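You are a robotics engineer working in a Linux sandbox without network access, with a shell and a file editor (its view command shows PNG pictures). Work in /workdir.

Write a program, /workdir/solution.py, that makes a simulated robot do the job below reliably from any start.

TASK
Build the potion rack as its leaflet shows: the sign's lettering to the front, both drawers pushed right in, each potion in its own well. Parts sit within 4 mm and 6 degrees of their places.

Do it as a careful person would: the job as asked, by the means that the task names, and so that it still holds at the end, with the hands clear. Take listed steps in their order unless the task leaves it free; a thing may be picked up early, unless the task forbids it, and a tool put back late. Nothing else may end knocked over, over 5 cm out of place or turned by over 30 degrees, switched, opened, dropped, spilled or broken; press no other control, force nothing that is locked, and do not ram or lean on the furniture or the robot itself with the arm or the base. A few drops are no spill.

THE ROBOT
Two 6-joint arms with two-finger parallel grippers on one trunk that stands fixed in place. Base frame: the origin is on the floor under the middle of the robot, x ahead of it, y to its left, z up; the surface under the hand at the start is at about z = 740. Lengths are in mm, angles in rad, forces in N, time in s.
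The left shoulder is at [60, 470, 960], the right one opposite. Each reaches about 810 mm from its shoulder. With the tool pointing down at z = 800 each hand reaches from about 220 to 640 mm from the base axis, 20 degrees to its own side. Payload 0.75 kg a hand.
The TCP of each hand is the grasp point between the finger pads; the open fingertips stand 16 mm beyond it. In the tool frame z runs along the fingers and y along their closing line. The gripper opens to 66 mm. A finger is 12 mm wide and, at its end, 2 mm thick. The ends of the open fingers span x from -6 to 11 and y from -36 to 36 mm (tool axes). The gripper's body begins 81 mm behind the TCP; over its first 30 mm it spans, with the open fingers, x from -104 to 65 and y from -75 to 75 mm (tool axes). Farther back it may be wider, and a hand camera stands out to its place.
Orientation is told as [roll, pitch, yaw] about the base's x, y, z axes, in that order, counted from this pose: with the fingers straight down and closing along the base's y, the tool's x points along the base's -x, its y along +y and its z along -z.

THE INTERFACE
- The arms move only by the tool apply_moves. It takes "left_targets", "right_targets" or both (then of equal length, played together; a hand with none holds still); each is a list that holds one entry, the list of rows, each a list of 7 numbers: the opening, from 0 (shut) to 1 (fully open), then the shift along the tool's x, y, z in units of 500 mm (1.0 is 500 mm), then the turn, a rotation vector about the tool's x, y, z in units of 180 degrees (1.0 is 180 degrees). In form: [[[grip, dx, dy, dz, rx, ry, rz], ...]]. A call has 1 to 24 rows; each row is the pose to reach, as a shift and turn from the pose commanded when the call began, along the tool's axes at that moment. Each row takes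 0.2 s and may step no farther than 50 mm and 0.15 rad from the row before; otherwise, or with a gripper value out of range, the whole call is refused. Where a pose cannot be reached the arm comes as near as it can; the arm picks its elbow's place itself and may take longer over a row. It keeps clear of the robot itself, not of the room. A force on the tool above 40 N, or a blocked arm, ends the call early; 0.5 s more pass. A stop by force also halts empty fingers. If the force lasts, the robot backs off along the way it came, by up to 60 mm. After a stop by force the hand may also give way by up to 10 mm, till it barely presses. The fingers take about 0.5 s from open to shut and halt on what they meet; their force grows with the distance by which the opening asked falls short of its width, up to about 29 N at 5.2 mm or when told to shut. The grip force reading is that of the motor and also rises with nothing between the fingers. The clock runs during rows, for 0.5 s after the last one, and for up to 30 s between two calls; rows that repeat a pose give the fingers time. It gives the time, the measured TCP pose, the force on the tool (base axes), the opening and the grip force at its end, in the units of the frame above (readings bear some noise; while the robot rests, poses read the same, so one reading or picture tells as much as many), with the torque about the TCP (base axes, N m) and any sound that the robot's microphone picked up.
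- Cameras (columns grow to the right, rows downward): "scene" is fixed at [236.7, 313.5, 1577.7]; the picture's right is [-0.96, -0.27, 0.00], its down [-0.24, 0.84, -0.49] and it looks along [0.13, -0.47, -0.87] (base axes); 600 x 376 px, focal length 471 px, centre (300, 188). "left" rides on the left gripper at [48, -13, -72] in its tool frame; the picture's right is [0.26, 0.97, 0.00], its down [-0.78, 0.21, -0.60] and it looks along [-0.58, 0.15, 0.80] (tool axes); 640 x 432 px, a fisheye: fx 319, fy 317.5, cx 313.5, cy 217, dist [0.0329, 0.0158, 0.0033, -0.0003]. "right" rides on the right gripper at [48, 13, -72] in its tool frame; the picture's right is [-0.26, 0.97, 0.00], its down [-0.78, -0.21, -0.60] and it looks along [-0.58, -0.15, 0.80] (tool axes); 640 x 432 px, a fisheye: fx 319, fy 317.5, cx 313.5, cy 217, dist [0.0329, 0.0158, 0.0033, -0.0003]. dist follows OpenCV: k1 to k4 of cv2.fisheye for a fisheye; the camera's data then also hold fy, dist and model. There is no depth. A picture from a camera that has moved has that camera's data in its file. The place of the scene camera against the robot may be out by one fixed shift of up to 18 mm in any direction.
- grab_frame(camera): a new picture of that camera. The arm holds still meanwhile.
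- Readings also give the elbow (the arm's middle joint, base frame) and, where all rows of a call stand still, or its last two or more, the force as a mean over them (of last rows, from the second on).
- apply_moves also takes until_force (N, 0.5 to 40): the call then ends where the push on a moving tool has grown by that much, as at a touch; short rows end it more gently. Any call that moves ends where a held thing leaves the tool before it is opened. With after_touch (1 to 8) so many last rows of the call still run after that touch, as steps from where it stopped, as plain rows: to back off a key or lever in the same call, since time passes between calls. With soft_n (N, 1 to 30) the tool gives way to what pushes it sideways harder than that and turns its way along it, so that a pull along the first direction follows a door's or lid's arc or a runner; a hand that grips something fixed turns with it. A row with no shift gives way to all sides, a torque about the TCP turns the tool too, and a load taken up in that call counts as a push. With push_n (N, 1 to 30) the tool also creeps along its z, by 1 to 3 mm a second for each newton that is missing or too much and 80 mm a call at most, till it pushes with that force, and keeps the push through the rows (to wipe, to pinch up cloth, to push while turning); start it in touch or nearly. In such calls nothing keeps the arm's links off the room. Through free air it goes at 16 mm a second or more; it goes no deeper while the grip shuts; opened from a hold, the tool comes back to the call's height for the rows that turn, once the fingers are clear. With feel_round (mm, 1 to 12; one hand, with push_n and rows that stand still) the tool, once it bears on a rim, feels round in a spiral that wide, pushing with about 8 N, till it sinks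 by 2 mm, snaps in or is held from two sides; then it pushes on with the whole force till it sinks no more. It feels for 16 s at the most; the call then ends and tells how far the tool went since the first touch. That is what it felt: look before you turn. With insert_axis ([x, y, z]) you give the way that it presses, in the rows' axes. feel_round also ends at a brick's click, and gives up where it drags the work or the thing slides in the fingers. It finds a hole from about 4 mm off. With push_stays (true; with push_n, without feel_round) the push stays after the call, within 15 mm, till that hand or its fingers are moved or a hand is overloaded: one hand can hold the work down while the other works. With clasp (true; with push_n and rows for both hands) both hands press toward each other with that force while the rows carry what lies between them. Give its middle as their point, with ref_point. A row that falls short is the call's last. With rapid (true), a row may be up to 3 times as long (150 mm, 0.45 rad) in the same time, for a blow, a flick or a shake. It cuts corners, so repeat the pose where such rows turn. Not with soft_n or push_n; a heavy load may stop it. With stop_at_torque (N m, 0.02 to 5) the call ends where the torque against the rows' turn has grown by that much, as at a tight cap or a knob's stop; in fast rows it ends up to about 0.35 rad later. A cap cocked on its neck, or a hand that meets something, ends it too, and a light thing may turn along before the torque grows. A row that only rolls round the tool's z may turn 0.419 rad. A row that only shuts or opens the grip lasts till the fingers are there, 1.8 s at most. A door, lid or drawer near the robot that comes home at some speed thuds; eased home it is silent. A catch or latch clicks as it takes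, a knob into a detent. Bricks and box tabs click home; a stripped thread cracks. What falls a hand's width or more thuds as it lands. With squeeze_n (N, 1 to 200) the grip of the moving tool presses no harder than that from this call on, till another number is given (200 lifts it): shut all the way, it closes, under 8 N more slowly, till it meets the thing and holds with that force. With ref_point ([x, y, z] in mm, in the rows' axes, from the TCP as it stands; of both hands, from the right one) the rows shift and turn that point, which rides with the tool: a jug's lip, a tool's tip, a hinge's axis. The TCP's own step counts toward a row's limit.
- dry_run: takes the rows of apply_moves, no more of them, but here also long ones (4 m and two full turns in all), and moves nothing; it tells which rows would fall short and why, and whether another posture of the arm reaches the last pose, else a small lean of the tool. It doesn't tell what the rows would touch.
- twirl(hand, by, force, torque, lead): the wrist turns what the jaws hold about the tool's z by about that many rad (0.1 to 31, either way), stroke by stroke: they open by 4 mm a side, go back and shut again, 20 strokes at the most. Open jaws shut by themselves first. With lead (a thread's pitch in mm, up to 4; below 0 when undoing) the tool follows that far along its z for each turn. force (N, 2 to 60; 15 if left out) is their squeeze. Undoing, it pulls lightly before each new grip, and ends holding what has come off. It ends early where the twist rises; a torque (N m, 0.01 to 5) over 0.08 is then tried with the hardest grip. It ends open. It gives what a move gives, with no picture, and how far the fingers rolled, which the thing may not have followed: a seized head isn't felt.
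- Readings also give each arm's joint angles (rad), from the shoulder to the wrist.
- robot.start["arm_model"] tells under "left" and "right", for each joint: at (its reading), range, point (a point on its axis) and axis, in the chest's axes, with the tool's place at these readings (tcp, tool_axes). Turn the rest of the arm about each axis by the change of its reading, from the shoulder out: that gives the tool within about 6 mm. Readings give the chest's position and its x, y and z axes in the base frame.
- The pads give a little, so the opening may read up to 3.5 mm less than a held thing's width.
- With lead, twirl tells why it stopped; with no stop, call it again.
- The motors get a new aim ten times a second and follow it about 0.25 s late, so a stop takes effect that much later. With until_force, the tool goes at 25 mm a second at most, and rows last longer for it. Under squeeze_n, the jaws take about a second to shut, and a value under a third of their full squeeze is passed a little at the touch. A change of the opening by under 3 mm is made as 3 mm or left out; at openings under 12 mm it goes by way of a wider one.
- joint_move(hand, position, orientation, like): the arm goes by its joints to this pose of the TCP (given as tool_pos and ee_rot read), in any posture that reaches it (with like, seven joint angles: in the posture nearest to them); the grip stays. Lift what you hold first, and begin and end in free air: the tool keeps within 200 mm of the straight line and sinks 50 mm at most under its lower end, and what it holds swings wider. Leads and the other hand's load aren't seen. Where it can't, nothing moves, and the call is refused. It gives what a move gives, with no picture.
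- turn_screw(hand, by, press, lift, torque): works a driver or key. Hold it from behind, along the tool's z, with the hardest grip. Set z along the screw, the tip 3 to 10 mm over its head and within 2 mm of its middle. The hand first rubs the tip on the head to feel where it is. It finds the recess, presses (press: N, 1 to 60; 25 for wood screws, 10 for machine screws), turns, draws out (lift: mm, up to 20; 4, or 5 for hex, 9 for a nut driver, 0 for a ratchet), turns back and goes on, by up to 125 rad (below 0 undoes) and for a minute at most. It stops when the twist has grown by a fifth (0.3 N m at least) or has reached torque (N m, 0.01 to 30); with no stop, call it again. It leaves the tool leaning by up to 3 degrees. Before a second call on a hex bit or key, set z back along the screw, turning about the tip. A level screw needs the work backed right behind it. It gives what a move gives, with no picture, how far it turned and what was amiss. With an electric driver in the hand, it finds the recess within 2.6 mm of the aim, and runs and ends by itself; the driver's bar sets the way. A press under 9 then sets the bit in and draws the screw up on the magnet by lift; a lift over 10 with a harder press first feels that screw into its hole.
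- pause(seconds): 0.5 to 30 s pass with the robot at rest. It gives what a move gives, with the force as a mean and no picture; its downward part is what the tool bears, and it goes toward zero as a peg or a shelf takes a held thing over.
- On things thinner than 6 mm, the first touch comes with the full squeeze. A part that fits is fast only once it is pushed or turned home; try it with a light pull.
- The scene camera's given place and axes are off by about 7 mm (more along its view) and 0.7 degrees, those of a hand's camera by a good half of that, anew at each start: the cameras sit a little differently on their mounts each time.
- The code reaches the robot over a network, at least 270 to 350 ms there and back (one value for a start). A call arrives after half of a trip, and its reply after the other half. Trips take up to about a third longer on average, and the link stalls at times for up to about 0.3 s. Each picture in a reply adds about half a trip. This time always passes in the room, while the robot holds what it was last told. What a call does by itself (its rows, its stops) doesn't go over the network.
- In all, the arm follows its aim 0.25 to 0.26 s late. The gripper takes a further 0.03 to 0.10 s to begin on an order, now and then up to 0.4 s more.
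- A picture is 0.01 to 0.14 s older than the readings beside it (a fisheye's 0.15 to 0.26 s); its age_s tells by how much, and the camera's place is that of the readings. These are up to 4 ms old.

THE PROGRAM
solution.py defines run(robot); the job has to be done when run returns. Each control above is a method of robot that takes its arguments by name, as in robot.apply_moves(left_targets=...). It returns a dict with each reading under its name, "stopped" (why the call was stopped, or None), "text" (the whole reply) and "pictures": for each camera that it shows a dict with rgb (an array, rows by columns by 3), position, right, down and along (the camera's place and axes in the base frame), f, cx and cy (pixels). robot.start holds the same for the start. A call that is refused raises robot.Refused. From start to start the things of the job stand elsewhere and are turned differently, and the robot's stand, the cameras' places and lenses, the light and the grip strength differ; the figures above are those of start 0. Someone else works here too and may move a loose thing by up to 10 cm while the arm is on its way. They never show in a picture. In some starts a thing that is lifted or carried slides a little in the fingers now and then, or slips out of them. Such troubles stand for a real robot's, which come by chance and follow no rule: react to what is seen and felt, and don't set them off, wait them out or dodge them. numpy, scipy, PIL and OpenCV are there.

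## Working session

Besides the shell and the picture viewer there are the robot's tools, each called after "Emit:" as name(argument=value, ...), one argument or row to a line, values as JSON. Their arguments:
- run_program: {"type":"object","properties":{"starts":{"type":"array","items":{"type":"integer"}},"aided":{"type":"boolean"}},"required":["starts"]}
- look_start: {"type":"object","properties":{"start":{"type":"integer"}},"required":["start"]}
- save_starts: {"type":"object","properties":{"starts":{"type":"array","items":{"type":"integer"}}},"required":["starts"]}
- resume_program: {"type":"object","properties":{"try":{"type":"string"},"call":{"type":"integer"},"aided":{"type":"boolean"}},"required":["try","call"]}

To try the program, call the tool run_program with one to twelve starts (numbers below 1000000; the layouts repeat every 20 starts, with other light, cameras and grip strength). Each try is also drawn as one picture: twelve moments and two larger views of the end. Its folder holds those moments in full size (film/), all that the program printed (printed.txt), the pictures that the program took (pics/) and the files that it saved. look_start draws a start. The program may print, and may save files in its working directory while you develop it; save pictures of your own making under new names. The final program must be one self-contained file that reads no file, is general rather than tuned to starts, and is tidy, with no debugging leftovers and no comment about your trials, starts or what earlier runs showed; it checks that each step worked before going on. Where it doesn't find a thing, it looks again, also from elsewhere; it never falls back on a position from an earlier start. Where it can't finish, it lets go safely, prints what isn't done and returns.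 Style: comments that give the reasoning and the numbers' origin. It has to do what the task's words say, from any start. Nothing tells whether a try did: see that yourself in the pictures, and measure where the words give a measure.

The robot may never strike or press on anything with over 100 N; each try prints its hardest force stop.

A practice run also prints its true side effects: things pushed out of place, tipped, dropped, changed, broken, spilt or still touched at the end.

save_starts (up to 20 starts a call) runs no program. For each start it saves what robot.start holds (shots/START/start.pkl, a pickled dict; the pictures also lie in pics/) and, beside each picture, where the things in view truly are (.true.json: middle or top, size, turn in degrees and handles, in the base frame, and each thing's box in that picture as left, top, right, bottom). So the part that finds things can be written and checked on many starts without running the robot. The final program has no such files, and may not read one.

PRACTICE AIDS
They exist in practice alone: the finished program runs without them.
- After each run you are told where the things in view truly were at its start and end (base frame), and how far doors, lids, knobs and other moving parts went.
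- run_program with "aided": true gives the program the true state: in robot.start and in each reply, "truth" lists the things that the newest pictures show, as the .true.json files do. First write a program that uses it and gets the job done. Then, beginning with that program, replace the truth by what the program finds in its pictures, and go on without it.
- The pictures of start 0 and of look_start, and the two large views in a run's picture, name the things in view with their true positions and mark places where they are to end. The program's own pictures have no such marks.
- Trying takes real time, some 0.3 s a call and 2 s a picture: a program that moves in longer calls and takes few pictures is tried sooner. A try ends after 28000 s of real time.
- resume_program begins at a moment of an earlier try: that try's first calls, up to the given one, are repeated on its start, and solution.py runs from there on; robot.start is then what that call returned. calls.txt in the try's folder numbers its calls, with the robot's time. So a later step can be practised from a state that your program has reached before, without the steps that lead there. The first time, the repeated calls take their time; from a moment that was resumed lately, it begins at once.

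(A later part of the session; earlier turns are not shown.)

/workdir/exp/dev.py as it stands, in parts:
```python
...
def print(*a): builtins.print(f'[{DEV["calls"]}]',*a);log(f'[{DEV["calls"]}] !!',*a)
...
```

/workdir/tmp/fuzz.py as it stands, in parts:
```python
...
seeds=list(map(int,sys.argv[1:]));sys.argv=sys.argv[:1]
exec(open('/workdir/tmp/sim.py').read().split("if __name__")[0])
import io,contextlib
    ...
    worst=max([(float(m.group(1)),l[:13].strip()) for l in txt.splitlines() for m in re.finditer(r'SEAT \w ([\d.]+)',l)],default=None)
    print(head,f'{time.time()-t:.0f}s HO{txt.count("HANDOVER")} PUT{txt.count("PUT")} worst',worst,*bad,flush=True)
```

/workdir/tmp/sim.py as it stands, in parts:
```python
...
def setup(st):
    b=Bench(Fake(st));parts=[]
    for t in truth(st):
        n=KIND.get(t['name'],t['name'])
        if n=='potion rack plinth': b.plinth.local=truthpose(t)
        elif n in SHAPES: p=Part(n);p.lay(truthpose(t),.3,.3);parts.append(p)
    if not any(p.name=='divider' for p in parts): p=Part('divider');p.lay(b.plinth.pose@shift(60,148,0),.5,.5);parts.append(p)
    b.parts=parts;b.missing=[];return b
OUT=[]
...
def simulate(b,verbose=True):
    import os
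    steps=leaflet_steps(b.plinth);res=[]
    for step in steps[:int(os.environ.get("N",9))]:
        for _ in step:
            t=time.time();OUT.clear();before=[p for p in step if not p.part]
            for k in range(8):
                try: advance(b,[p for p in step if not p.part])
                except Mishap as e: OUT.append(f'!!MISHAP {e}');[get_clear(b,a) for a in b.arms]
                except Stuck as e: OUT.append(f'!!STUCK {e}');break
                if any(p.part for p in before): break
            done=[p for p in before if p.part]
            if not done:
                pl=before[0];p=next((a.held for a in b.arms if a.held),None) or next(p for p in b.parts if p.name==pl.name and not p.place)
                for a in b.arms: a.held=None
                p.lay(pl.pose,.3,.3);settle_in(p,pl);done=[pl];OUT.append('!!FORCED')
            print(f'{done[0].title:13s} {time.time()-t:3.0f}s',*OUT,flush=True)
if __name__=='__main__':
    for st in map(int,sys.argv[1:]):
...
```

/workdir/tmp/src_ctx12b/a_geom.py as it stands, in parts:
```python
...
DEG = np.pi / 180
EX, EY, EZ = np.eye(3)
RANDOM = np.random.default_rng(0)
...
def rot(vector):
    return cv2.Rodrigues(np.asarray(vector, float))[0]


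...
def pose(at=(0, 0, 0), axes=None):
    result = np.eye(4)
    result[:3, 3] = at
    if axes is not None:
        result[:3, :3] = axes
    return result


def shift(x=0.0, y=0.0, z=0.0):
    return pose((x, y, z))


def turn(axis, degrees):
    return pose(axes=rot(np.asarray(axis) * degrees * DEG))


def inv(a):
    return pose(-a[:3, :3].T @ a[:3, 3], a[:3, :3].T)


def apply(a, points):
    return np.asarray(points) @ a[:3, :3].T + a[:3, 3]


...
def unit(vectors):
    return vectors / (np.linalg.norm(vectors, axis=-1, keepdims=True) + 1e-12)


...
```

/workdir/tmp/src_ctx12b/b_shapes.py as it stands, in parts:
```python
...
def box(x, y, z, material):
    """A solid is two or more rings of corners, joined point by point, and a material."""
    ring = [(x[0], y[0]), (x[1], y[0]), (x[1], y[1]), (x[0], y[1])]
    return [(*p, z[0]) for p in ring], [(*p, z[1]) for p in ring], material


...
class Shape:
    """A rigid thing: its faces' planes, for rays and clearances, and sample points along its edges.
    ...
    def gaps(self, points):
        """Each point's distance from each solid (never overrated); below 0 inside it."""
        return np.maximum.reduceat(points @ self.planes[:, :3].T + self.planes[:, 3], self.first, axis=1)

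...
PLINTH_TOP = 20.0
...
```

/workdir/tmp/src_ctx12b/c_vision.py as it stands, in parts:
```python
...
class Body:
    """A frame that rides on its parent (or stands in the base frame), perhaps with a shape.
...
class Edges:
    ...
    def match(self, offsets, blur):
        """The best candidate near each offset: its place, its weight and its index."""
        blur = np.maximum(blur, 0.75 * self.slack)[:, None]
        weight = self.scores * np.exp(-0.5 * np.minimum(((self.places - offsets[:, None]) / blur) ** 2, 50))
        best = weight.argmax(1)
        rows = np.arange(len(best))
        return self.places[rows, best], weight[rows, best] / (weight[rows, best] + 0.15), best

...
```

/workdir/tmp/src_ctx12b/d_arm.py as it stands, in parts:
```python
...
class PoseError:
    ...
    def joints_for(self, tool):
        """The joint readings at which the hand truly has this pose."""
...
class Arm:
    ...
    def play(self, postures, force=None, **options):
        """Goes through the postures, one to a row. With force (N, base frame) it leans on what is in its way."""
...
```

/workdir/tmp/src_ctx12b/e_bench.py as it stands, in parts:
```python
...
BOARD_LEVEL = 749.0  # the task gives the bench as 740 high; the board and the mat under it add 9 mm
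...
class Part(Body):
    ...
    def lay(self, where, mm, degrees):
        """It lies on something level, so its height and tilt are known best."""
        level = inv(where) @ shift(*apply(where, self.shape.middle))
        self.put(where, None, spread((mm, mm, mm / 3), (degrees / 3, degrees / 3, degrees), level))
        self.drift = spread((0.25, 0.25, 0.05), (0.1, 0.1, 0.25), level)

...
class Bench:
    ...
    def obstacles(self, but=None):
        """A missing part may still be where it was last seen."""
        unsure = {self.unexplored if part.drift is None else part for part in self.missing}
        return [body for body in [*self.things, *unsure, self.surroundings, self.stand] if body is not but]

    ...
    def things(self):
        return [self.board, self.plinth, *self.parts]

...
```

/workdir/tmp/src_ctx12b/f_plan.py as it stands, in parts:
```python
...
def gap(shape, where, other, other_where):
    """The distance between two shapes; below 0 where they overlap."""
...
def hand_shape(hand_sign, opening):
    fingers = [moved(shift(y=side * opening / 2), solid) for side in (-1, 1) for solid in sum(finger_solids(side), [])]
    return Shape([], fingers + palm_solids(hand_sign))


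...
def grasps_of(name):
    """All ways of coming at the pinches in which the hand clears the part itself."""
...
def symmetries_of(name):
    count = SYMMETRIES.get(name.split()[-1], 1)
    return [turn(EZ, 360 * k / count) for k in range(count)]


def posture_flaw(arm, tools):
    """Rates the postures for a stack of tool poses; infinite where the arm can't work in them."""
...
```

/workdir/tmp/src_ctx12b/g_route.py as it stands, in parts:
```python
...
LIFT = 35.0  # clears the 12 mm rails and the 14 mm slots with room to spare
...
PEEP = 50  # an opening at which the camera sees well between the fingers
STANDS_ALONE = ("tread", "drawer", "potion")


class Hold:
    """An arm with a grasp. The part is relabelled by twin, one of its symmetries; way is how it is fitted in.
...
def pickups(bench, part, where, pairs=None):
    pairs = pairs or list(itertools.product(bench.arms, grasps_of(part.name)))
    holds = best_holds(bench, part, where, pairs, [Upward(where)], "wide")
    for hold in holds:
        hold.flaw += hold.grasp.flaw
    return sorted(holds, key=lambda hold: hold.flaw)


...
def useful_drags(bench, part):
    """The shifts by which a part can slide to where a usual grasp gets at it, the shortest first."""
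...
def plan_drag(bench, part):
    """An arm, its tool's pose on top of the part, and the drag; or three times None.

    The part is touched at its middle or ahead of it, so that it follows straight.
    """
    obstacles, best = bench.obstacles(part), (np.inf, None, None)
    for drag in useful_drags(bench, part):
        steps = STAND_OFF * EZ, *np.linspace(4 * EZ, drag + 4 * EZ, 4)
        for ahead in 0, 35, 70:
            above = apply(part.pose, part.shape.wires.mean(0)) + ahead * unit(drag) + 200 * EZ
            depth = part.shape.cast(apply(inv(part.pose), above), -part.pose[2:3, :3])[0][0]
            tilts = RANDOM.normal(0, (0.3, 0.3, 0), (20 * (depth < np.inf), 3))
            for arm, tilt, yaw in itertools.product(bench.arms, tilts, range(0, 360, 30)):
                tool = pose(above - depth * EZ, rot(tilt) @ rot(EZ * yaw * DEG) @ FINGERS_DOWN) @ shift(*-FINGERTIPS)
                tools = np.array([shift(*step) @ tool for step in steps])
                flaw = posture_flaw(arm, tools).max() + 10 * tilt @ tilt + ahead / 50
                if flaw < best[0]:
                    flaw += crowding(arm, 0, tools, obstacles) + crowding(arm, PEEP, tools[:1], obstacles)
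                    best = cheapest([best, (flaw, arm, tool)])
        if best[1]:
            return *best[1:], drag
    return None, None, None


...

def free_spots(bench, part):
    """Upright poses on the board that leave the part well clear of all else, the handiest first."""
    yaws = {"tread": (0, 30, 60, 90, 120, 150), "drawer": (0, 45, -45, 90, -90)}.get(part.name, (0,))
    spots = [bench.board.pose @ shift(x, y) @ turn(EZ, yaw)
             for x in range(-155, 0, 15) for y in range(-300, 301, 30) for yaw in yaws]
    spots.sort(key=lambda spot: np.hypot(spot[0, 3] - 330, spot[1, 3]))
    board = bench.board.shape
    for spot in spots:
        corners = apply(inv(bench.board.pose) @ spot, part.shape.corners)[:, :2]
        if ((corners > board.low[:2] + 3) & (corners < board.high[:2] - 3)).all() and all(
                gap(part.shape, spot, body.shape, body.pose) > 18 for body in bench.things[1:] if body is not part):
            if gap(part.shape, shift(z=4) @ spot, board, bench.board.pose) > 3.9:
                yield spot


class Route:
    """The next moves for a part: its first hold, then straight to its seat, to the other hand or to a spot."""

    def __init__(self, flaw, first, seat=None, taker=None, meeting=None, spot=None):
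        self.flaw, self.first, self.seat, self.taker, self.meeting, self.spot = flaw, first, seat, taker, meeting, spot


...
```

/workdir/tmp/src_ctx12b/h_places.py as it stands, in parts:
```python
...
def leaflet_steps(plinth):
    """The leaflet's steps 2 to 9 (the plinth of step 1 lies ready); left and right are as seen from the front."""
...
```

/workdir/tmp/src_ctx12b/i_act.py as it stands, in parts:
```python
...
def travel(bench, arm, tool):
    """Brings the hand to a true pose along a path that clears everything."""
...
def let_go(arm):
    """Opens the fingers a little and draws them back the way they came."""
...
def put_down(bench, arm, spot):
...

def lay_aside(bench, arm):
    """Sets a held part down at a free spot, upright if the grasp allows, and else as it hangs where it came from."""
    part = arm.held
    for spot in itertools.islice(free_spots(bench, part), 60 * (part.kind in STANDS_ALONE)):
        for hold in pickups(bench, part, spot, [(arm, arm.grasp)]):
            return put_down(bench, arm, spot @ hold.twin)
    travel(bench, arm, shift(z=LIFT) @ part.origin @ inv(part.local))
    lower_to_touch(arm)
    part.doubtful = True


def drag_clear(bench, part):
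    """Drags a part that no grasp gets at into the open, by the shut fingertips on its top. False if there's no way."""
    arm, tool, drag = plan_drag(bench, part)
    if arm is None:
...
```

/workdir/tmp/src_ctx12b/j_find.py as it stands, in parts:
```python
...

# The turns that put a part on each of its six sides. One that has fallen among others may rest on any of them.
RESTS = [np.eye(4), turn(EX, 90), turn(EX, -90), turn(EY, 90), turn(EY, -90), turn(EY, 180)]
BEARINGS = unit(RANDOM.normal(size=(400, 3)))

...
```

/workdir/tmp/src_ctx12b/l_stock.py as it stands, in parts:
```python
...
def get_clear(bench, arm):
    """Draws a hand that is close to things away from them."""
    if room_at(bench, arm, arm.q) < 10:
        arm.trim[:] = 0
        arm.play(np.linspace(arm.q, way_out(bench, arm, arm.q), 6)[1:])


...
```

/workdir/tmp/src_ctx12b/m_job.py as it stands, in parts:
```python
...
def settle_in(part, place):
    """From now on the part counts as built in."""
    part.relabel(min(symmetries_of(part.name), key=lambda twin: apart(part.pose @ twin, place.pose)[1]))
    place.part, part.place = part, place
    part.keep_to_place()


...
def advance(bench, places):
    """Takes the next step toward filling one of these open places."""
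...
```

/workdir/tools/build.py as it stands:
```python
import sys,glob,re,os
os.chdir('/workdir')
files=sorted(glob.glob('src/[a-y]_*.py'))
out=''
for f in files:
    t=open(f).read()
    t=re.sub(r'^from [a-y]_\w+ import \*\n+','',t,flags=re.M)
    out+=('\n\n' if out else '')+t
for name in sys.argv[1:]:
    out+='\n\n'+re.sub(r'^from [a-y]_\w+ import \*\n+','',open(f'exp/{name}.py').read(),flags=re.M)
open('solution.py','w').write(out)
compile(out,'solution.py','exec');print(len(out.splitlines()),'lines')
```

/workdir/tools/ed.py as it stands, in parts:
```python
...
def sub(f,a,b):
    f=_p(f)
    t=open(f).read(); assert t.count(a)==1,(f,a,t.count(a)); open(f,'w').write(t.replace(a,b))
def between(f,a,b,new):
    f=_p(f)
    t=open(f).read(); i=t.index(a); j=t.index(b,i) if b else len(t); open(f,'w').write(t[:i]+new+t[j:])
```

```bash
cd /workdir && sed -n '55,136p' src/b_shapes.py; sed -n '232,252p' src/b_shapes.py; for r in 029_start200 029_start203 029_start205 029_start206 029_start207 029_start217 030_start207 033_start302 033_start319 038_start322 038_start324 038_start329; do echo "== $r"; grep -B3 -m1 "STOPPED.*left the tool" runs/$r/log.txt | grep -o "^\[[0-9]*\] [a-z_]* [a-z ]*\|at\[[^]]*\]\|row [0-9]*" | tr '\n' ' '; grep -A14 -m1 "STOPPED.*left the tool" runs/$r/log.txt | grep -m1 "seek.*True \[" | cut -c1-100; done
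```

```text
class Shape:
    """A rigid thing: its faces' planes, for rays and clearances, and sample points along its edges.

    Rough solids hide what lies behind them and are kept clear of, but their edges are not measured.
    """

    def __init__(self, solids, rough=(), spacing=3.0):
        planes, first, materials, corners, edges, wires = [], [], [], [], [], []
        for index, (*rings, material) in enumerate([*solids, *rough]):
            points, start = np.vstack(rings).astype(float), len(corners)
            numbers = np.arange(len(points)).reshape(len(rings), -1).tolist()
            faces = [numbers[0], numbers[-1]]
            faces += [[a[k - 1], a[k], b[k], b[k - 1]] for a, b in zip(numbers, numbers[1:]) for k in range(len(a))]
            first.append(len(planes))
            materials.append(MATERIAL[material])
            corners.extend(points)
            bordering = {}
            for face in faces:
                middle = points[face].mean(0)
                normal = unit(np.cross(points[face] - middle, np.roll(points[face], -1, 0) - middle).sum(0))
                normal *= np.sign(normal @ (middle - points.mean(0)))
                planes.append([*normal, -normal @ middle])
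                for pair in zip(face, face[1:] + face[:1]):
                    bordering.setdefault(tuple(sorted(pair)), []).append(normal)
            for (a, b), normals in bordering.items():
                length = np.linalg.norm(points[a] - points[b])
                wires.extend(np.linspace(points[a], points[b], int(length / 7) + 2))
                samples = int(min(length / spacing, 10 + length / (3 * spacing)) + 0.5) if index < len(solids) else 0
                edges += [(start + a, start + b, (k + 0.5) / samples, index, *normals[0], *normals[1])
                          for k in range(samples)]
        self.planes, self.first = np.array(planes), np.array(first)
        self.materials, self.corners = np.array(materials), np.array(corners)
        self.wires = np.array(wires)[np.unique(np.round(np.array(wires) / 3), axis=0, return_index=True)[1]]
        self.is_rough = np.arange(len(first)) >= len(solids)
        self.low, self.high = self.corners.min(0), self.corners.max(0)
        self.middle, self.radius = (self.low + self.high) / 2, np.linalg.norm(self.high - self.low) / 2
        edges = np.array(edges).reshape(-1, 10)
        self._set_edges(edges)
        self._set_edges(edges[self._showing(edges[:, 3].astype(int))])

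    def _set_edges(self, edges):
        self.edges = edges
        a, b = self.corners[edges[:, 0].astype(int)], self.corners[edges[:, 1].astype(int)]
        self.points, self.tangents = a + (b - a) * edges[:, 2:3], unit(b - a)
        self.normals = edges[:, 4:7], edges[:, 7:10]

    def _showing(self, owners):
        """Drops the seams where two solids of one material merge into a flat face."""
        first, second = self.normals
        filled = np.ones(len(owners), int)
        for a, b in (1, 1), (1, -1), (-1, 1):
            inside = self.gaps(self.points + 0.004 * (a * first + b * second)) < 0
            filled += (inside & (self.materials == self.materials[owners, None])).any(1)
        return filled % 2 == 1

    def gaps(self, points):
        """Each point's distance from each solid (never overrated); below 0 inside it."""
        return np.maximum.reduceat(points @ self.planes[:, :3].T + self.planes[:, 3], self.first, axis=1)

    def cast(self, origin, rays):
        """The depth at which each ray enters the shape, the solid and the face's normal there."""
        slope = rays.astype(np.float32) @ self.planes[:, :3].T.astype(np.float32)
        slope[slope == 0] = 1e-9
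        depth = -(self.planes[:, :3] @ origin + self.planes[:, 3]).astype(np.float32) / slope
        entries = np.where(slope < 0, depth, -np.inf)
        enter = np.maximum.reduceat(entries, self.first, axis=1)
        leave = np.minimum.reduceat(np.where(slope > 0, depth, np.inf), self.first, axis=1)
        enter[(enter > leave) | (enter < 0)] = np.inf
        solid = enter.argmin(1)
        nearest = enter[np.arange(len(rays)), solid]
        return nearest, solid, self.planes[(entries == nearest[:, None]).argmax(1), :3]


# All of the kit's measures were taken from close hand-camera pictures. Every part is described
# as it stands in the finished rack: x to the back, y to the left, z up from its lowest face.

PLAY = 0.8  # by so much slots, holes and wells are wider than what goes into them
PLATE = 8.0  # thickness of the sides and the divider
PLINTH_TOP = 20.0
SIDE_Y, WELL_Y = 66.0, 28.0
WELL_FLOOR = 5.0  # the wood left under a well

            *(box((-100, 100), about(y, 200), (-117, 60), "black") for y in (-470, 470))]


def finger_solids(side):
    """One finger in the tool's frame with the gripper shut: the measured wedge and the rough rest."""
    def ring(x, y, z):
        return [(a, side * b, c) for a, b, c in box(x, y, (z, z), "black")[0]]

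    end, middle = ring((-0.6, 9.3), (-0.3, 1.3), 16), ring((-13.2, 16.8), (3.1, 15.9), -20)
    knuckle = ring((-27, 27), (5, 27), -50)
    return [(end, middle, "black")], [(middle, knuckle, "black"),
                                      (ring((-31, 33), (5, 29), -50), ring((-31, 33), (5, 29), -81), "black")]


def palm_solids(hand_sign):
    """Crossbar, wrist, the large camera block and the small camera, in the tool's frame."""
    return [box((-36, 26), (-75, 75), (-112, -81), "black"),
            box((-36, 32), (-30, 30), (-225, -112), "black"),
            box((-106, -36), (-34, 34), (-138, -86), "black"),
            box((26, 66), about(13 * hand_sign, 26), (-98, -70), "black")]
== 029_start200
at[-100.4 -247.6    0.2    0.    -0.2  -76.7] at[-101.5 -248.    32.9   -0.2    0.5   13.6] [565] seat red potion  row 22    seek red potion (True, 170) True [-151.5 -242.3   12.1   61.6  -63.1   -5.2] err[-1.4 -1.7  2. ] 
== 029_start203
at[-173.2  141.1    0.2   -0.1    0.2 -173.8] at[-172.4  143.3   31.4    0.2   -1.2    6.2] [198] seat upper tread  row 7    seek tread (True, 170) True [-170.9  138.3    0.3    0.2    0.2 -177.1] err[-0.9 -0.7  0.3] 4s
== 029_start205
at[-154.1  193.3    0.3   -0.2    0.1 -161.5] at[-154.6  194.2   33.1    0.     0.4   18.7] [146] seat lower tread  row 5    seek tread (True, 170) True [-159.   209.1    0.1   -0.1   -0.    22.7] err[-1.   0.2  0.1] 5s
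== 029_start206
[151] pick_up tread  at[-49.7 225.2   0.2  -0.    0.    0. ] at[-49.7 225.2   0.2  -0.1   0.   -0. ] row 6    seek tread (True, 170) True [-47.7 229.3   0.9   0.1   0.3  -3.3] err[-0.6  0.3  0.9] 3s
== 029_start207
at[ 60.9 147.8  -0.2   0.    0.1   0.2] at[ 60.9 149.9  34.   -0.1  -0.8   0.4] [100] seat divider  row 8    seek divider (True, 170) True [-64.2 159.3  13.6  -1.5   1.3 177.3] err[-0.5  0.7  0.1] 2s
== 029_start217
at[ -17.7 -290.6   -1.2    0.4   -0.2  127.1] at[ -19.  -290.    32.2    0.7   -0.   127.4] [248] seat left drawer  row 6    seek drawer (True, 170) True [  34.3 -353.6   -7.8    3.1   -6.1  137.1] err[ 2.5 -2.2 -4.9] 6s
== 030_start207
at[-128.3  225.3    0.4   -0.2   -0.1  179.7] at[-127.3  225.2   35.    -0.9    0.1  180. ] [191] seat upper tread  row 8    seek tread (True, 170) True [-123.9  224.5    1.2   -0.1    0.4   -4.3] err[-0.9  0.5  1.2] 6s
== 033_start302
at[-127.6  166.3    0.3    0.1    0.1    2.6] at[-128.5  166.9   33.4   -0.1    0.7 -177.1] [196] seat lower tread  row 5    seek tread (True, 170) True [-112.2  137.5    2.2    5.3    0.6 -173.1] err[-1.6  0.4 -1.8] 9s
== 033_start319
[218] pick_up tread  at[-139.3   90.7    0.     0.1    0.2    0. ] at[-139.3   90.6    0.1    0.1    0.1    0. ] row 6    seek tread (True, 170) True [-144.1   89.5    0.3    0.3   -0.1  179.5] err[-0.1  0.5  0.3] 9s
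== 038_start322
at[-140.9  148.     0.2    0.     0.     0.1] at[-140.4  147.    31.7   -0.1   -0.7 -179.8] [234] seat upper tread  row 5    seek tread (True, 170) True [-129.5  140.1    2.1   -0.2    0.6    0.2] err[-0.5 -0.9  2.1] 10s
== 038_start324
at[-139.2  -26.4   -0.3    0.3   -0.3   89.7] at[-139.   -24.5   33.6    0.1   -0.4   89.7] [318] seat left drawer  row 15    seek drawer (True, 170) True [-174.    19.7   41.4   -9.1   90.     8.4] err[ 0.7  1.  -0.7] 9s
== 038_start329
at[ 90.2 257.   -0.2   0.    0.1  90. ] at[ 87.2 257.2  31.9  -0.3  -0.   90.2] [58] seat left side  row 7    seek side (True, 170) True [ 83.8 279.4  20.4  74.2  78.   67.7] err[-0.2 -0.9  2.1] 8s
```

```bash
cd /workdir && cat > tmp/dropfuzz.py <<'E'
"""Offline: a part falls near where it was lifted; does the planner get it into its place?"""
import sys
args=sys.argv[1:];sys.argv=sys.argv[:1]
exec(open('/workdir/tmp/sim.py').read().split("if __name__")[0])
import io,contextlib
from scipy.optimize import minimize
def leaflet_body(b,r):
    T=shift(r.uniform(150,200),r.uniform(-90,70),-9)@turn(EZ,r.uniform(-8,8))
    rings=[box((x,x+3),(-200,200),(z,z),'wood')[0] for x,z in((0,0),(140,270))]
    return Body('leaflet',T,Shape([],[(*rings,'wood')]),b.plinth)
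BENCH=Shape([],[box((-230,600),(-900,900),(-60,-9),'wood')])
def rest(b,p,T,r,hold=0.0006):
    obs=[(o.shape,o.pose) for o in b.things if o is not p and o.parent is not b.arms[0].hand and o.parent is not b.arms[1].hand]+[(BENCH,b.plinth.pose),(b.leaflet.shape,b.leaflet.pose)]
    com=p.shape.wires.mean(0)
    def pen(T):
        e=0;c=apply(T,p.shape.middle)
        for s,W in obs:
            if np.linalg.norm(apply(W,s.middle)-c)>s.radius+p.shape.radius: continue
            R=inv(W)@T
            for A,B,M in (p.shape,s,R),(s,p.shape,inv(R)):
                q=apply(M,A.wires);q=q[((q>B.low)&(q<B.high)).all(1)]
                if len(q): e+=(np.minimum(B.gaps(q).min(1),0)**2).sum()
        return e
    def lower(T):
        while pen(T)>0.3: T=shift(z=3)@T
        while pen(shift(z=-1)@T)<0.3: T=shift(z=-1)@T
        return T
    for it in range(60):  # quasi-static roll: small random turns and slides that lower the middle
        if it==0: T=lower(T);step=8.
        c=apply(T,com);best=(c[2]-0.02,None)
        for _ in range(10):
            U=shift(*r.normal(0,step/8,2))@pose(c,rot(r.normal(0,step*DEG,3)*(1,1,.3)))@shift(*-c)@T
            lo,hi=-step*2,step*2
            if pen(shift(z=hi)@U)>0.3: continue
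            for _ in range(7):
                m=(lo+hi)/2
                if pen(shift(z=m)@U)>0.3: lo=m
                else: hi=m
            U=shift(z=hi)@U
            if apply(U,com)[2]<best[0]: best=(apply(U,com)[2],U)
        if best[1] is None:
            step/=2
            if step<0.4: break
        else: T=best[1];step=min(step*1.3,10)
    return T
def make(seed,kind):
    r=np.random.default_rng(seed);st=int(r.integers(20));b=setup(st);b.leaflet=leaflet_body(b,r)
    steps=leaflet_steps(b.plinth)
    places=[pl for s in steps for pl in (s if r.random()<.5 else s[::-1])]
    if kind=='side': places[:2]=steps[0][::-1] if r.random()<.7 else steps[0]
    k=r.choice([i for i,pl in enumerate(places) if pl.name.split()[-1]==kind])
    def next_part(pl):
        ps=[p for p in b.parts if p.name==pl.name and not p.place]
        return min(ps,key=lambda p:p.pose[0,3]+r.normal(0,20))
    for pl in places[:k]:
        p=next_part(pl);p.lay(pl.pose,.3,.3);settle_in(p,pl)
    pl=places[k];p=next_part(pl);p.origin=p.pose
    c=apply(p.pose,p.shape.middle);goal=apply(pl.pose,p.shape.middle)
    d=unit((goal-c)*(1,1,0))*min(r.exponential(25),150)+np.r_[r.normal(0,35 if kind=='potion' else 12,2),0]
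    R=p.pose[:3,:3]
    if kind in('side','divider','sign'):
        ax=R[:,1] if kind=='sign' else R[:,0];sg=r.choice((-1,1));R=rot(ax*sg*70*DEG)@R
        d=d+np.cross(ax*sg,EZ)*(p.shape.middle[2]*.9)
    elif r.random()<{'tread':.3,'drawer':.5,'potion':.95}[kind]:
        R=rot(R[:,0 if kind=='drawer' and r.random()<.5 else 1]*r.choice((-90,90,180) if kind!='potion' else (-90,90))*DEG)@R
    R=rot(r.normal(0,(6,6,180 if kind=='potion' else 18))*DEG)@R
    T=pose(c+d+EZ*60,R)@shift(*-p.shape.middle)
    p.lay(rest(b,p,T,r),.3,.3)
    step=next(s for s in steps if pl in s)
    return b,p,step,r,st
def trial(seed,kind):
    b,p,step,r,st=make(seed,kind)
    def show(): return f"mid{apply(inv(b.plinth.pose)@p.pose,p.shape.middle).round().astype(int).tolist()} x{(p.pose[:3,0]*10).round().astype(int).tolist()} z{(p.pose[:3,2]*10).round().astype(int).tolist()}".replace(' ','')
    head=f'{kind} {seed} L{st} {show()}';OUT.clear();t=time.time();res='LOOP'
    if gap(p.shape,shift(z=2)@p.pose,BENCH,b.plinth.pose)<0 or apply(inv(b.plinth.pose)@p.pose,p.shape.middle)[0]<-228: return print(head,'off the bench')
    for k in range(14):
        try: advance(b,[q for q in step if not q.part])
        except Mishap as e: OUT.append(f'!!{e}');[get_clear(b,a) for a in b.arms]
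        except Stuck as e: OUT.append(f'!!STUCK {e}');res='STUCK';break
        for q in b.parts:
            if q.doubtful and q.parent is None and not q.place:
                q.lay(rest(b,q,shift(z=3)@q.pose,r),.3,.3);q.doubtful=False
                if q is p: OUT.append('@'+show())
        if p.place: res='ok';break
    open(f'/workdir/tmp/fz/{kind}{seed}.txt','w').write(head+'\n'+'\n'.join(o for o in OUT if not re.match(r'\d+/',o)))
    acts=''.join({'PICK':'p','SEAT':'S','HAND':'h','PUT ':'u','DRAG':'d','AWKW':'a','LOWE':'l'}.get(o[:4],'!' if o[:2]=='!!' else '') for o in OUT)
    print(head,res,acts,f'{time.time()-t:.0f}s',flush=True)
_drag=drag_clear
def drag_clear(b,p):
    ok=_drag(b,p);OUT.append(f'DRAG {p.name}' if ok else 'nodrag');return ok
_awk=awkward_pickup
def awkward_pickup(b,p):
    h=_awk(b,p);OUT.append(f'AWKW {p.name}' if h else 'noawk');return h
def lower_to_touch(arm):
    OUT.append('LOWER');arm.play([arm.error.joints_for(shift(z=-LIFT)@arm.hand.pose)]);let_go(arm)
if __name__=='__main__':
    for seed in range(int(args[1]),int(args[2])):
        for kind in args[0].split(','): trial(seed,kind)
E
(timeout 560 ./py tmp/dropfuzz.py side 0 12 > tmp/dA.txt 2>&1 &); timeout 560 ./py tmp/dropfuzz.py sign,divider 0 8 > tmp/dB.txt 2>&1; cat tmp/dA.txt tmp/dB.txt | cut -c1-150
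```

```text
side 0 L17 mid[-12,185,40]x[0,9,-4]z[-10,0,0] ok aphS 8s
side 1 L9 mid[156,249,5]x[-5,9,1]z[9,5,-2] ok daphhS 20s
side 2 L16 mid[89,171,20]x[6,-4,7]z[8,2,-6] ok phS 5s
side 3 L16 mid[-44,192,19]x[4,-9,-2]z[-9,-4,0] ok phS 5s
side 4 L14 mid[22,232,17]x[-2,10,0]z[-10,-2,0] ok phS 2s
side 5 L13 mid[138,216,8]x[0,10,0]z[10,0,-2] ok dphhS 19s
side 6 L8 mid[174,270,7]x[4,9,-1]z[9,-4,-1] STUCK !!!! 24s
side 7 L18 mid[114,166,39]x[0,8,-6]z[10,-1,-1] ok phhS 7s
side 8 L14 mid[81,230,63]x[0,-10,-1]z[8,0,6] ok phS 4s
side 9 L8 mid[183,245,8]x[3,9,-1]z[9,-3,-1] STUCK !!!! 18s
side 10 L15 mid[-11,243,17]x[3,10,0]z[-10,3,0] ok phS 3s
side 11 L2 mid[-42,205,18]x[-4,-9,0]z[-9,4,0] ok phS 3s
sign 0 L17 mid[127,-227,3]x[0,0,-10]z[10,-1,0] ok daphS 20s
divider 0 L17 mid[22,57,133]x[3,2,9]z[2,-10,2] ok phS 4s
sign 1 L9 mid[94,-144,15]x[0,0,-10]z[7,-7,0] ok phS 2s
divider 1 L9 mid[56,112,15]x[10,-1,0]z[-1,-9,5] STUCK !!!! 17s
sign 2 L16 mid[80,-217,15]x[0,0,10]z[-10,-3,0] ok phS 2s
divider 2 L16 mid[35,131,13]x[10,-1,0]z[1,9,4] ok !aphhS 19s
sign 3 L16 mid[93,-216,15]x[0,0,10]z[-10,-1,0] ok phS 3s
divider 3 L16 mid[45,166,14]x[9,4,-1]z[-4,9,-2] ok phS 3s
sign 4 L14 mid[90,-152,15]x[0,0,-10]z[9,-5,0] ok phS 2s
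divider 4 L14 mid[64,110,16]x[10,-1,0]z[-1,-8,5] STUCK !!!! 14s
sign 5 L13 mid[120,-211,6]x[-5,0,-9]z[9,2,-5] STUCK !!!! 23s
divider 5 L13 mid[21,102,20]x[10,2,-1]z[3,-8,6] ok aphhS 9s
sign 6 L8 mid[126,-223,3]x[0,0,-10]z[10,0,0] STUCK !!!! 24s
divider 6 L8 mid[74,139,16]x[9,4,0]z[4,-9,0] ok daphS 9s
sign 7 L18 mid[105,-235,15]x[0,0,-10]z[10,-3,0] ok phhS 4s
divider 7 L18 mid[13,30,32]x[10,0,2]z[0,-10,0] ok daphhS 14s
```

```bash
cd /workdir && cat > tmp/why.py <<'E'
import sys
a=sys.argv[1:];sys.argv=sys.argv[:1]
exec(open('/workdir/tmp/dropfuzz.py').read().split("if __name__=='__main__':\n    for seed")[0])
for c in a:
    kind,seed=c.split(':');b,p,step,r,st=make(int(seed),kind)
    print(c,'P',b.plinth.pose[:2,3],'leaflet',b.leaflet.local[:2,3].round(),'x range',apply(inv(b.plinth.pose)@p.pose,p.shape.corners).min(0).round(),apply(inv(b.plinth.pose)@p.pose,p.shape.corners).max(0).round())
    res=collections.Counter()
    for arm in b.arms:
        for g in grasps_of(p.name):
            for twin in symmetries_of(p.name):
                T=p.pose@twin@g.tool
                if T[2,2]>0.1: continue
                f=posture_flaw(arm,np.array([T@shift(z=-k) for k in (0,25,60)]+[shift(z=35)@T])).max()
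                if f==np.inf: continue
                sh=hand_shape(arm.kinematics.hand_sign,g.wide)
                gs={o.name:min(gap(sh,T@shift(z=-k),o.shape,o.pose) for k in (0,25,60)) for o in b.obstacles(p)}
                res[arm.name[0],tuple(g.pinch.round().astype(int).tolist()),g.width,','.join(k[:4] for k in gs if gs[k]<1)]+=1
    for k,v in sorted(res.items(),key=lambda kv:len(kv[0][3]))[:7]: print('    ',k,v)
    print('   drags',len(list(useful_drags(b,p))))
E
(./py tmp/why.py side:6 side:9 sign:5 > tmp/a.txt &) ; ./py tmp/why.py sign:6 divider:1 divider:4; sleep 3; cat tmp/a.txt
```

```text
sign:6 P [ 478. -130.] leaflet [167. -31.] x range [ 104. -311.   -0.] [ 146. -135.    6.]
     ('r', (-4, -42, 19), 38, 'boar,surr') 12
     ('r', (-4, 0, 20), 40, 'boar,surr') 10
     ('r', (-4, 42, 19), 38, 'boar,surr') 8
     ('r', (4, -42, 19), 38, 'boar,surr') 11
     ('r', (4, 0, 20), 40, 'boar,surr') 10
     ('r', (4, 42, 19), 38, 'boar,surr') 7
     ('r', (0, 0, 27), 6, 'boar,draw,surr') 1
   drags 0
divider:1 P [478.  70.] leaflet [198. -67.] x range [19. 86. -0.] [ 91. 136.  31.]
     ('l', (-10, -3, 24), 49, 'boar') 3
     ('l', (-10, 3, 24), 49, 'boar') 3
     ('l', (-10, -3, 24), 49, 'boar,surr') 3
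     ('l', (-10, 3, 24), 49, 'boar,surr') 2
     ('l', (-10, -3, 24), 49, 'boar,plin,side') 1
     ('l', (0, 0, 32), 8, 'boar,plin,side,surr') 4
     ('l', (-11, 0, 32), 8, 'boar,plin,side,surr') 4
   drags 0
divider:4 P [478. -80.] leaflet [176.  66.] x range [27. 83. -0.] [100. 135.  32.]
     ('l', (-10, -3, 24), 49, 'boar') 1
     ('l', (-10, 3, 24), 49, 'boar') 1
     ('l', (-10, -3, 24), 49, 'boar,surr') 1
     ('l', (-10, 3, 24), 49, 'boar,surr') 1
     ('r', (-24, 0, 34), 8, 'plin,side') 2
     ('r', (0, 0, 32), 8, 'boar,plin,surr') 2
     ('r', (0, 0, 32), 8, 'boar,plin,side') 4
   drags 0
```

```bash
cd /workdir && cat tmp/a.txt; sed -n '138,146p;166,198p' src/b_shapes.py
```

```text
side:6 P [ 478. -130.] leaflet [167. -31.] x range [ 85. 232.  -9.] [272. 349.  22.]
     ('l', (-42, 0, 36), 8, 'boar,surr') 3
     ('l', (-22, 0, 38), 8, 'boar,surr') 3
     ('l', (-4, 0, 40), 8, 'boar,surr') 2
     ('l', (20, 0, 44), 8, 'boar,surr') 2
     ('l', (44, 0, 40), 8, 'boar,surr') 3
     ('l', (-42, 0, 36), 8, 'boar,trea,surr') 1
     ('l', (-22, 0, 38), 8, 'boar,trea,surr') 2
   drags 0
side:9 P [ 478. -130.] leaflet [164.   7.] x range [ 93. 204.  -9.] [279. 321.  23.]
   drags 0
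sign:5 P [428.  70.] leaflet [190.  -8.] x range [  86. -301.   -9.] [ 146. -123.   25.]
     ('r', (0, -24, 26), 6, 'boar,surr') 1
     ('r', (0, -48, 25), 6, 'boar,surr') 2
     ('r', (0, -72, 22), 6, 'boar,surr') 4
     ('r', (0, 0, 27), 6, 'boar,draw,surr') 7
     ('r', (0, -24, 26), 6, 'boar,draw,surr') 9
     ('r', (0, 24, 26), 6, 'boar,draw,surr') 8
     ('r', (0, -48, 25), 6, 'boar,draw,surr') 9
   drags 0
def plinth_solids():
    """Three slots take the plates' tabs, and a rib stops the drawers."""
    patch = PLINTH_TOP, PLINTH_TOP + PATCH
    return [box((-80, 80), (-95, 95), (0, PLINTH_TOP), "plinth"),
            box((23, 28), (-58, 58), (PLINTH_TOP, 30), "plinth"),
            box(about(-13, 44 + PLAY), about(0, PLATE + PLAY), patch, "slot"),
            *(box(about(5, 70 + PLAY), about(y, PLATE + PLAY), patch, "slot") for y in (-SIDE_Y, SIDE_Y))]


def sign_solids():
    """The top is half an ellipse. Two notches straddle the sides' posts."""
    angles = np.linspace(0, np.pi, 11)
    outline = [(88, 8), *zip(88 * np.cos(angles), 25.5 + 14.5 * np.sin(angles)), (-88, 8)]
    notch = about(SIDE_Y, PLATE + PLAY)
    return [([(-3, y, z) for y, z in outline], [(3, y, z) for y, z in outline], "sign"),
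            *(box((-3, 3), y, (0, 8), "sign") for y in ((-88, -notch[1]), (-notch[0], notch[0]), (notch[1], 88))),
            box((-3 - PATCH, -3), (-55, 55), (5, 32), "label")]


def drawer_solids():
    """Three walls, the floor, the front and its knob."""
    forward = shift(z=18) @ turn(EY, 90)
    return [box((-25, 42.5), (-28.5, -25.5), (0, 31), "wood"),
            box((-25, 42.5), (25.5, 28.5), (0, 31), "wood"),
            box((39.5, 42.5), (-25.5, 25.5), (0, 31), "wood"),
            box((-25, 39.5), (-25.5, 25.5), (0, 3.5), "floor"),
            box((-29.7, -25), (-28.5, 28.5), (0, 34), "purple"),
            moved(forward, lathe(((6, -42.5), (6, -36)), "wood", corners=14)),
            moved(forward, lathe(((3, -36), (3, -29.7)), "wood", corners=12))]


def potion_solids(name):
    """Body, neck, lip and cork."""
    return [lathe(((11, 0), (11, 28), (9.1, 32.8), (6, 36.5), (4.3, 37.6)), name),
            lathe(((4.3, 37.6), (4.3, 42.9)), name, corners=14),
            lathe(((4.3, 42.9), (5.6, 43.7)), name, corners=14),
            lathe(((3.5, 43.7), (4.3, 50)), "cork", corners=14)]


# The pairs of rails on the board: the plate that they hold upright, their middle, its yaw and their length.
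RAILS = (("side", 30, 244, 90, 80), ("side", 90, 256, 90, 80), ("divider", 60, 148, 0, 52), ("sign", 93, -222, 0, 180))
```

```bash
cd /workdir && ./py - <<'E'
from ed import *
between('src/g_route.py','def useful_drags(bench, part):','def plan_drag(','''def possible_drags(bench, part):
    """The shifts by which a part can slide. It rides up a slope of 1 in 2.4, but not up a step."""
    def blocked(drag):
        """With the part 3 mm up, what it lies on doesn't count."""
        return min(gap(part.shape, shift(*drag + 3 * EZ) @ part.pose, body.shape, body.pose)
                   for body in bench.obstacles(part) if body is not bench.surroundings or drag[0] > 0) < needed

    needed = ...


def useful_drags(bench, part):
    pass


''')
between('src/g_route.py','def possible_drags(bench, part):','def plan_drag(','''def possible_drags(bench, part):
    """The shifts by which a low part can slide. It rides up a slope of 2.5 in 6, but not up a step."""
    def room(drag):
        """With the part 3 mm up, what it lies on doesn't count."""
        return np.array([gap(part.shape, shift(*drag + 3 * EZ) @ part.pose, body.shape, body.pose)
                         for body in bench.obstacles(part)])

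    needed = np.minimum(room(0 * EX), 2) - 1.5
    is_low = apply(part.pose, part.shape.corners)[:, 2].min() < BOARD_LEVEL + PLINTH_TOP + 5
    for angle in range(0, 360 * bool(is_low), 30):
        drag, step = 0 * EX, 6 * rot(EZ * angle * DEG) @ EX
        for mm in range(6, 121, 6):
            drag = next((ahead for up in (0, 1.2, 2.5) if (room(ahead := drag + step + up * EZ) > needed).all()), None)
            if drag is None:
                break
            if mm in (30, 60, 120):
                yield drag


def useful_drags(bench, part):
    """First the drags to where a usual grasp gets at the part, the shortest first; then those toward open room."""
    drags, spot = list(possible_drags(bench, part)), next(free_spots(bench, part), bench.board.pose @ shift(-175))
    options = [(holds[0].flaw + np.linalg.norm(drag) / 5, drag) for drag in drags
               if (holds := pickups(bench, part, shift(*drag) @ part.pose))]
    way = spot[:3, 3] - apply(part.pose, part.shape.middle)
    options += [(1000 + np.linalg.norm(way - drag), drag) for drag in drags if way @ drag > 0]
    return [drag for _, drag in sorted(options, key=lambda option: option[0])]


''')
E
(timeout 560 ./py tmp/dropfuzz.py side 0 12 > tmp/dA.txt 2>&1 &); timeout 560 ./py tmp/dropfuzz.py sign,divider 0 8 > tmp/dB.txt 2>&1; cat tmp/dA.txt tmp/dB.txt | grep -v "ok ph*S" | cut -c1-150
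```

```text
side 0 L17 mid[-12,185,40]x[0,9,-4]z[-10,0,0] ok aphS 7s
side 1 L9 mid[156,249,5]x[-5,9,1]z[9,5,-2] ok dphhS 20s
side 5 L13 mid[138,216,8]x[0,10,0]z[10,0,-2] ok dphhS 19s
side 6 L8 mid[174,270,7]x[4,9,-1]z[9,-4,-1] ok dphS 8s
side 9 L8 mid[183,245,8]x[3,9,-1]z[9,-3,-1] ok !!!daphS 17s
sign 0 L17 mid[127,-227,3]x[0,0,-10]z[10,-1,0] ok daphS 13s
divider 1 L9 mid[56,112,15]x[10,-1,0]z[-1,-9,5] ok dapS 12s
divider 2 L16 mid[35,131,13]x[10,-1,0]z[1,9,4] ok dphS 21s
divider 4 L14 mid[64,110,16]x[10,-1,0]z[-1,-8,5] ok dapS 14s
sign 5 L13 mid[120,-211,6]x[-5,0,-9]z[9,2,-5] ok dphS 10s
divider 5 L13 mid[21,102,20]x[10,2,-1]z[3,-8,6] ok aphS 6s
sign 6 L8 mid[126,-223,3]x[0,0,-10]z[10,0,0] ok daphhS 14s
divider 6 L8 mid[74,139,16]x[9,4,0]z[4,-9,0] ok dphS 6s
divider 7 L18 mid[13,30,32]x[10,0,2]z[0,-10,0] ok daphhS 18s
```

```bash
cd /workdir && ./py - <<'E'
from ed import *
sub('src/g_route.py','tilts = RANDOM.normal(0, (0.3, 0.3, 0), (20 * (depth < np.inf), 3))','tilts = RANDOM.normal(0, (0.4, 0.4, 0), (40 * (depth < np.inf), 3))')
E
(./py tmp/dropfuzz.py side,sign,divider 12 45 > tmp/dA.txt 2>&1 &); (./py tmp/dropfuzz.py tread,drawer,potion 0 33 > tmp/dB.txt 2>&1 &) ; sleep 575; wc -l tmp/dA.txt tmp/dB.txt
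```

```text
  64 tmp/dA.txt
  80 tmp/dB.txt
 144 total
```

```bash
cd /workdir && sleep 570; wc -l tmp/dA.txt tmp/dB.txt; cat tmp/dA.txt tmp/dB.txt | grep -v " ok [a-zS]\{1,8\} " | cut -c1-150
```

```text
   99 tmp/dA.txt
   99 tmp/dB.txt
  198 total
divider 12 L12 mid[56,135,14]x[10,0,0]z[0,9,4] ok aplapldaphS 35s
sign 17 L14 mid[124,-202,3]x[-2,0,-10]z[10,0,-2] STUCK d!d!!! 34s
sign 35 L2 mid[62,-206,8]x[2,0,10]z[-10,0,2] ok pupudphhS 39s
sign 44 L13 mid[63,-222,3]x[0,0,10]z[-10,0,0] ok dpupudphS 32s
potion 4 L14 mid[-47,-186,11]x[1,-3,-10]z[9,4,0] ok p!p!p!p!pS!S 49s
drawer 26 L17 mid[0,-121,28]x[-7,-6,-3]z[1,3,-10] LOOP plplplplplplpl 77s
```

```bash
cd /workdir && for f in sign17 drawer26 potion4 divider12 sign35; do head -9 tmp/fz/$f.txt | tr '\n' '|' | cut -c1-600; echo; echo; done; ./py tmp/why.py sign:17 drawer:26
```

```text
sign 17 L14 mid[124,-202,3]x[-2,0,-10]z[10,0,-2]|noawk|DRAG sign|@mid[124,-81,3]x[-1,0,-10]z[10,0,-1]|noawk|nodrag|!!no hand can get at the sign|@mid[125,-82,3]x[0,0,-10]z[10,0,0]|noawk|


drawer 26 L17 mid[0,-121,28]x[-7,-6,-3]z[1,3,-10]|PICK R 4.6 p[6 0 21] z[ 1 3 -10] c[7 6 3] s425|LOWER|@mid[0,-121,28]x[-7,-6,-3]z[1,3,-10]|PICK R 4.6 p[6 0 21] z[ 1 3 -10] c[7 6 3] s425|LOWER|@mid[0,-121,28]x[-7,-6,-3]z[1,3,-10]|PICK R 4.6 p[6 0 21] z[ 1 3 -10] c[7 6 3] s425|LOWER|


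potion 4 L14 mid[-47,-186,11]x[1,-3,-10]z[9,4,0]|PICK R 2.2 p[0 0 21] z[-2 -1 -10] c[-9 -4 3] s483|!!no free path for the right arm|PICK R 2.2 p[0 0 21] z[-2 -1 -10] c[-9 -4 3] s483|!!no free path for the right arm|PICK R 3.7 p[0 0 21] z[-2 -1 -10] c[-9 -4 3] s483|!!no free path for the right arm|PICK R 3.7 p[0 0 21] z[-2 -1 -10] c[-9 -4 3] s483|!!no free path for the right arm|


divider 12 L12 mid[56,135,14]x[10,0,0]z[0,9,4]|AWKW divider|PICK L 7.6 p[33 0 39] z[-2 -9 -4] c[10 -2 -1] s494|LOWER|@mid[56,135,14]x[-10,0,0]z[0,9,4]|AWKW divider|PICK L 3.5 p[-33 0 44] z[-3 -9 -4] c[10 -3 -1] s504|LOWER|@mid[56,135,14]x[10,0,0]z[0,9,4]|


sign 35 L2 mid[62,-206,8]x[2,0,10]z[-10,0,2]|noawk|nodrag|PICK R 0.4 p[-19 0 21] z[ 0 0 -10] c[-10 -2 -0] s432|PUT [-140.  120.   90.]|noawk|nodrag|PICK R 0.0 p[6 0 21] z[ 0 0 -10] c[-10 3 -0] s428|PUT [-140.    0.   90.]|


sign:17 P [478. -80.] leaflet [158.  -1.] x range [ 102. -290.   -4.] [ 144. -114.   11.]
     ('r', (0, 0, 27), 6, 'boar,draw,surr') 1
     ('r', (0, -24, 26), 6, 'boar,draw,surr') 2
     ('r', (0, -48, 25), 6, 'boar,draw,surr') 2
     ('r', (0, -72, 22), 6, 'boar,draw,surr') 4
     ('r', (0, 0, 27), 6, 'boar,draw,blue,surr') 1
     ('r', (0, -24, 26), 6, 'boar,draw,blue,surr') 1
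     ('r', (0, -24, 26), 6, 'boar,draw,red ,surr') 1
   drags 3
drawer:26 P [428. -30.] leaflet [162. -79.] x range [ -51. -174.   -0.] [ 43. -77.  56.]
     ('r', (-19, 0, 21), 57, '') 1
     ('r', (6, 0, 21), 57, '') 1
     ('r', (-19, 0, 21), 57, 'trea') 1
     ('r', (6, 0, 21), 57, 'yell') 1
     ('r', (6, 0, 21), 57, 'side,sign') 1
     ('r', (-19, 0, 21), 57, 'side,trea,sign') 3
     ('r', (6, 0, 21), 57, 'side,trea,sign') 2
   drags 18
```

```bash
cd /workdir && ./py - <<'E'
from ed import *
between('src/g_route.py','def free_spots(bench, part):','class Route:','''def free_spots(bench, part, rest=RESTS[0]):
    """Poses on the board that leave the part well clear of all else, the handiest first."""
    yaws = {"tread": (0, 30, 60, 90, 120, 150), "potion": (0,)}.get(part.kind, (0, 45, -45, 90, -90))
    rest = shift(z=-apply(rest, part.shape.corners)[:, 2].min()) @ rest
    spots = [bench.board.pose @ shift(x, y) @ turn(EZ, yaw) @ rest
             for x in range(-155, 0, 15) for y in range(-300, 301, 30) for yaw in yaws]
    spots.sort(key=lambda spot: np.hypot(spot[0, 3] - 330, spot[1, 3]))
    board = bench.board.shape
    for spot in spots:
        corners = apply(inv(bench.board.pose) @ spot, part.shape.corners)[:, :2]
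        if ((corners > board.low[:2] + 3) & (corners < board.high[:2] - 3)).all() and all(
                gap(part.shape, spot, body.shape, body.pose) > 18 for body in bench.things[1:] if body is not part):
            if gap(part.shape, shift(z=4) @ spot, board, bench.board.pose) > 3.9:
                yield spot


''')
sub('src/j_find.py','''# The turns that put a part on each of its six sides. One that has fallen among others may rest on any of them.
RESTS = [np.eye(4), turn(EX, 90), turn(EX, -90), turn(EY, 90), turn(EY, -90), turn(EY, 180)]
''','')
sub('src/g_route.py','''STANDS_ALONE = ("tread", "drawer", "potion")
''','''STANDS_ALONE = ("tread", "drawer", "potion")
# The turns that put a part on each of its six sides. One that has fallen among others may rest on any of them.
RESTS = [np.eye(4), turn(EX, 90), turn(EX, -90), turn(EY, 90), turn(EY, -90), turn(EY, 180)]
''')
between('src/i_act.py','def lay_aside(bench, arm):','def drag_clear(','''def lay_aside(bench, arm):
    """Sets a held part down at a free spot, upright or else flat; if its grasp allows neither, where it came from."""
    part = arm.held
    flat = sorted(RESTS, key=lambda rest: np.ptp(apply(rest, part.shape.corners)[:, 2]))[:2]
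    for rest in RESTS[:part.kind in STANDS_ALONE] + flat:
        for spot in itertools.islice(free_spots(bench, part, rest), 60):
            for hold in pickups(bench, part, spot, [(arm, arm.grasp)]):
                return put_down(bench, arm, spot @ hold.twin)
    travel(bench, arm, shift(z=LIFT) @ part.origin @ inv(part.local))
    lower_to_touch(arm)
    part.doubtful = True


''')
E
sed -n 1,10p src/j_find.py; (./py tmp/dropfuzz.py drawer 26 27 &) ; ./py tmp/dropfuzz.py divider 12 13; sleep 15; head -20 tmp/fz/drawer26.txt tmp/fz/divider12.txt | cut -c1-120
```

```text
from i_act import *

# ----------------------------------------------------------------------------
# Finding things that may be anywhere
# ----------------------------------------------------------------------------

BEARINGS = unit(RANDOM.normal(size=(400, 3)))


@functools.lru_cache(None)
drawer 26 L17 mid[0,-121,28]x[-7,-6,-3]z[1,3,-10] ok puphS 15s
divider 12 L12 mid[56,135,14]x[10,0,0]z[0,9,4] ok aplapldaphS 33s
==> tmp/fz/drawer26.txt <==
drawer 26 L17 mid[0,-121,28]x[-7,-6,-3]z[1,3,-10]
PICK R 4.6 p[6 0 21] z[ 1 3 -10] c[7 6 3] s425
PUT [-140.   30.    0.]
PICK L 0.5 p[6 0 21] z[ 0 -3 -10] c[0 10 -3] s483
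HANDOVER R 0.0 p[-28 15 27] z[-1 8 -6] c[3 -5 -8] s556
SEAT R 1.6 p[-28 15 27] z[ 0 3 -10] c[0 10 3] s538
PUSH
==> tmp/fz/divider12.txt <==
divider 12 L12 mid[56,135,14]x[10,0,0]z[0,9,4]
AWKW divider
PICK L 7.6 p[33 0 39] z[-2 -9 -4] c[10 -2 -1] s494
LOWER
@mid[56,135,14]x[-10,0,0]z[0,9,4]
AWKW divider
PICK L 3.5 p[-33 0 44] z[-3 -9 -4] c[10 -3 -1] s504
LOWER
@mid[56,135,14]x[10,0,0]z[0,9,4]
noawk
DRAG divider
@mid[28,186,11]x[10,1,0]z[-1,10,3]
AWKW divider
PICK L 3.4 p[2 5 24] z[1 3 -9] c[10 0 1] s560
HANDOVER R 0.0 p[-24 0 34] z[-1 4 -9] c[10 0 -1] s528
SEAT R 3.1 p[-24 0 34] z[5 0 -9] c[9 0 5] s449
```

```bash
cd /workdir && cat exp/t1.py; cat exp/dev.py | sed -n '1,200p' | grep -n "RESUME\|HOOK\|CAP\|NSTEPS" | cut -c1-170; sed -n '55,62p' runs/038_start329/calls.txt | cut -c1-120
```

```text
RESUME='/workdir/runs/035_start18/state207.pkl'
def HOOK(b,steps): del steps[3:]
awkward_pickup=lambda b,p:None
15:CAP=1500
30:            if DEV['calls']>CAP or time.time()-DEV['t0']>2400: raise RuntimeError('CAP')
135:RESUME=None
141:        if RESUME:
142:            b,steps=restore(robot,RESUME);fm=find_missing
144:            HOOK(b,steps) if 'HOOK' in globals() else None
149:    except Exception as e: print('CAP' if str(e)=='CAP' else traceback.format_exc()[-900:])
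55 127.7 s apply_moves
56 129.3 s apply_moves
57 131.3 s apply_moves
58 131.6 s grab_frame
59 134.7 s apply_moves
60 136.1 s apply_moves
61 137.2 s joint_move
62 142.6 s apply_moves
```

```bash
cd /workdir && cat > exp/t1.py <<'E'
RESUME='/workdir/runs/038_start329/state59.pkl'
def HOOK(b,steps): del steps[1:]
E
./py tools/build.py dev t1
```

```text
2935 lines
```

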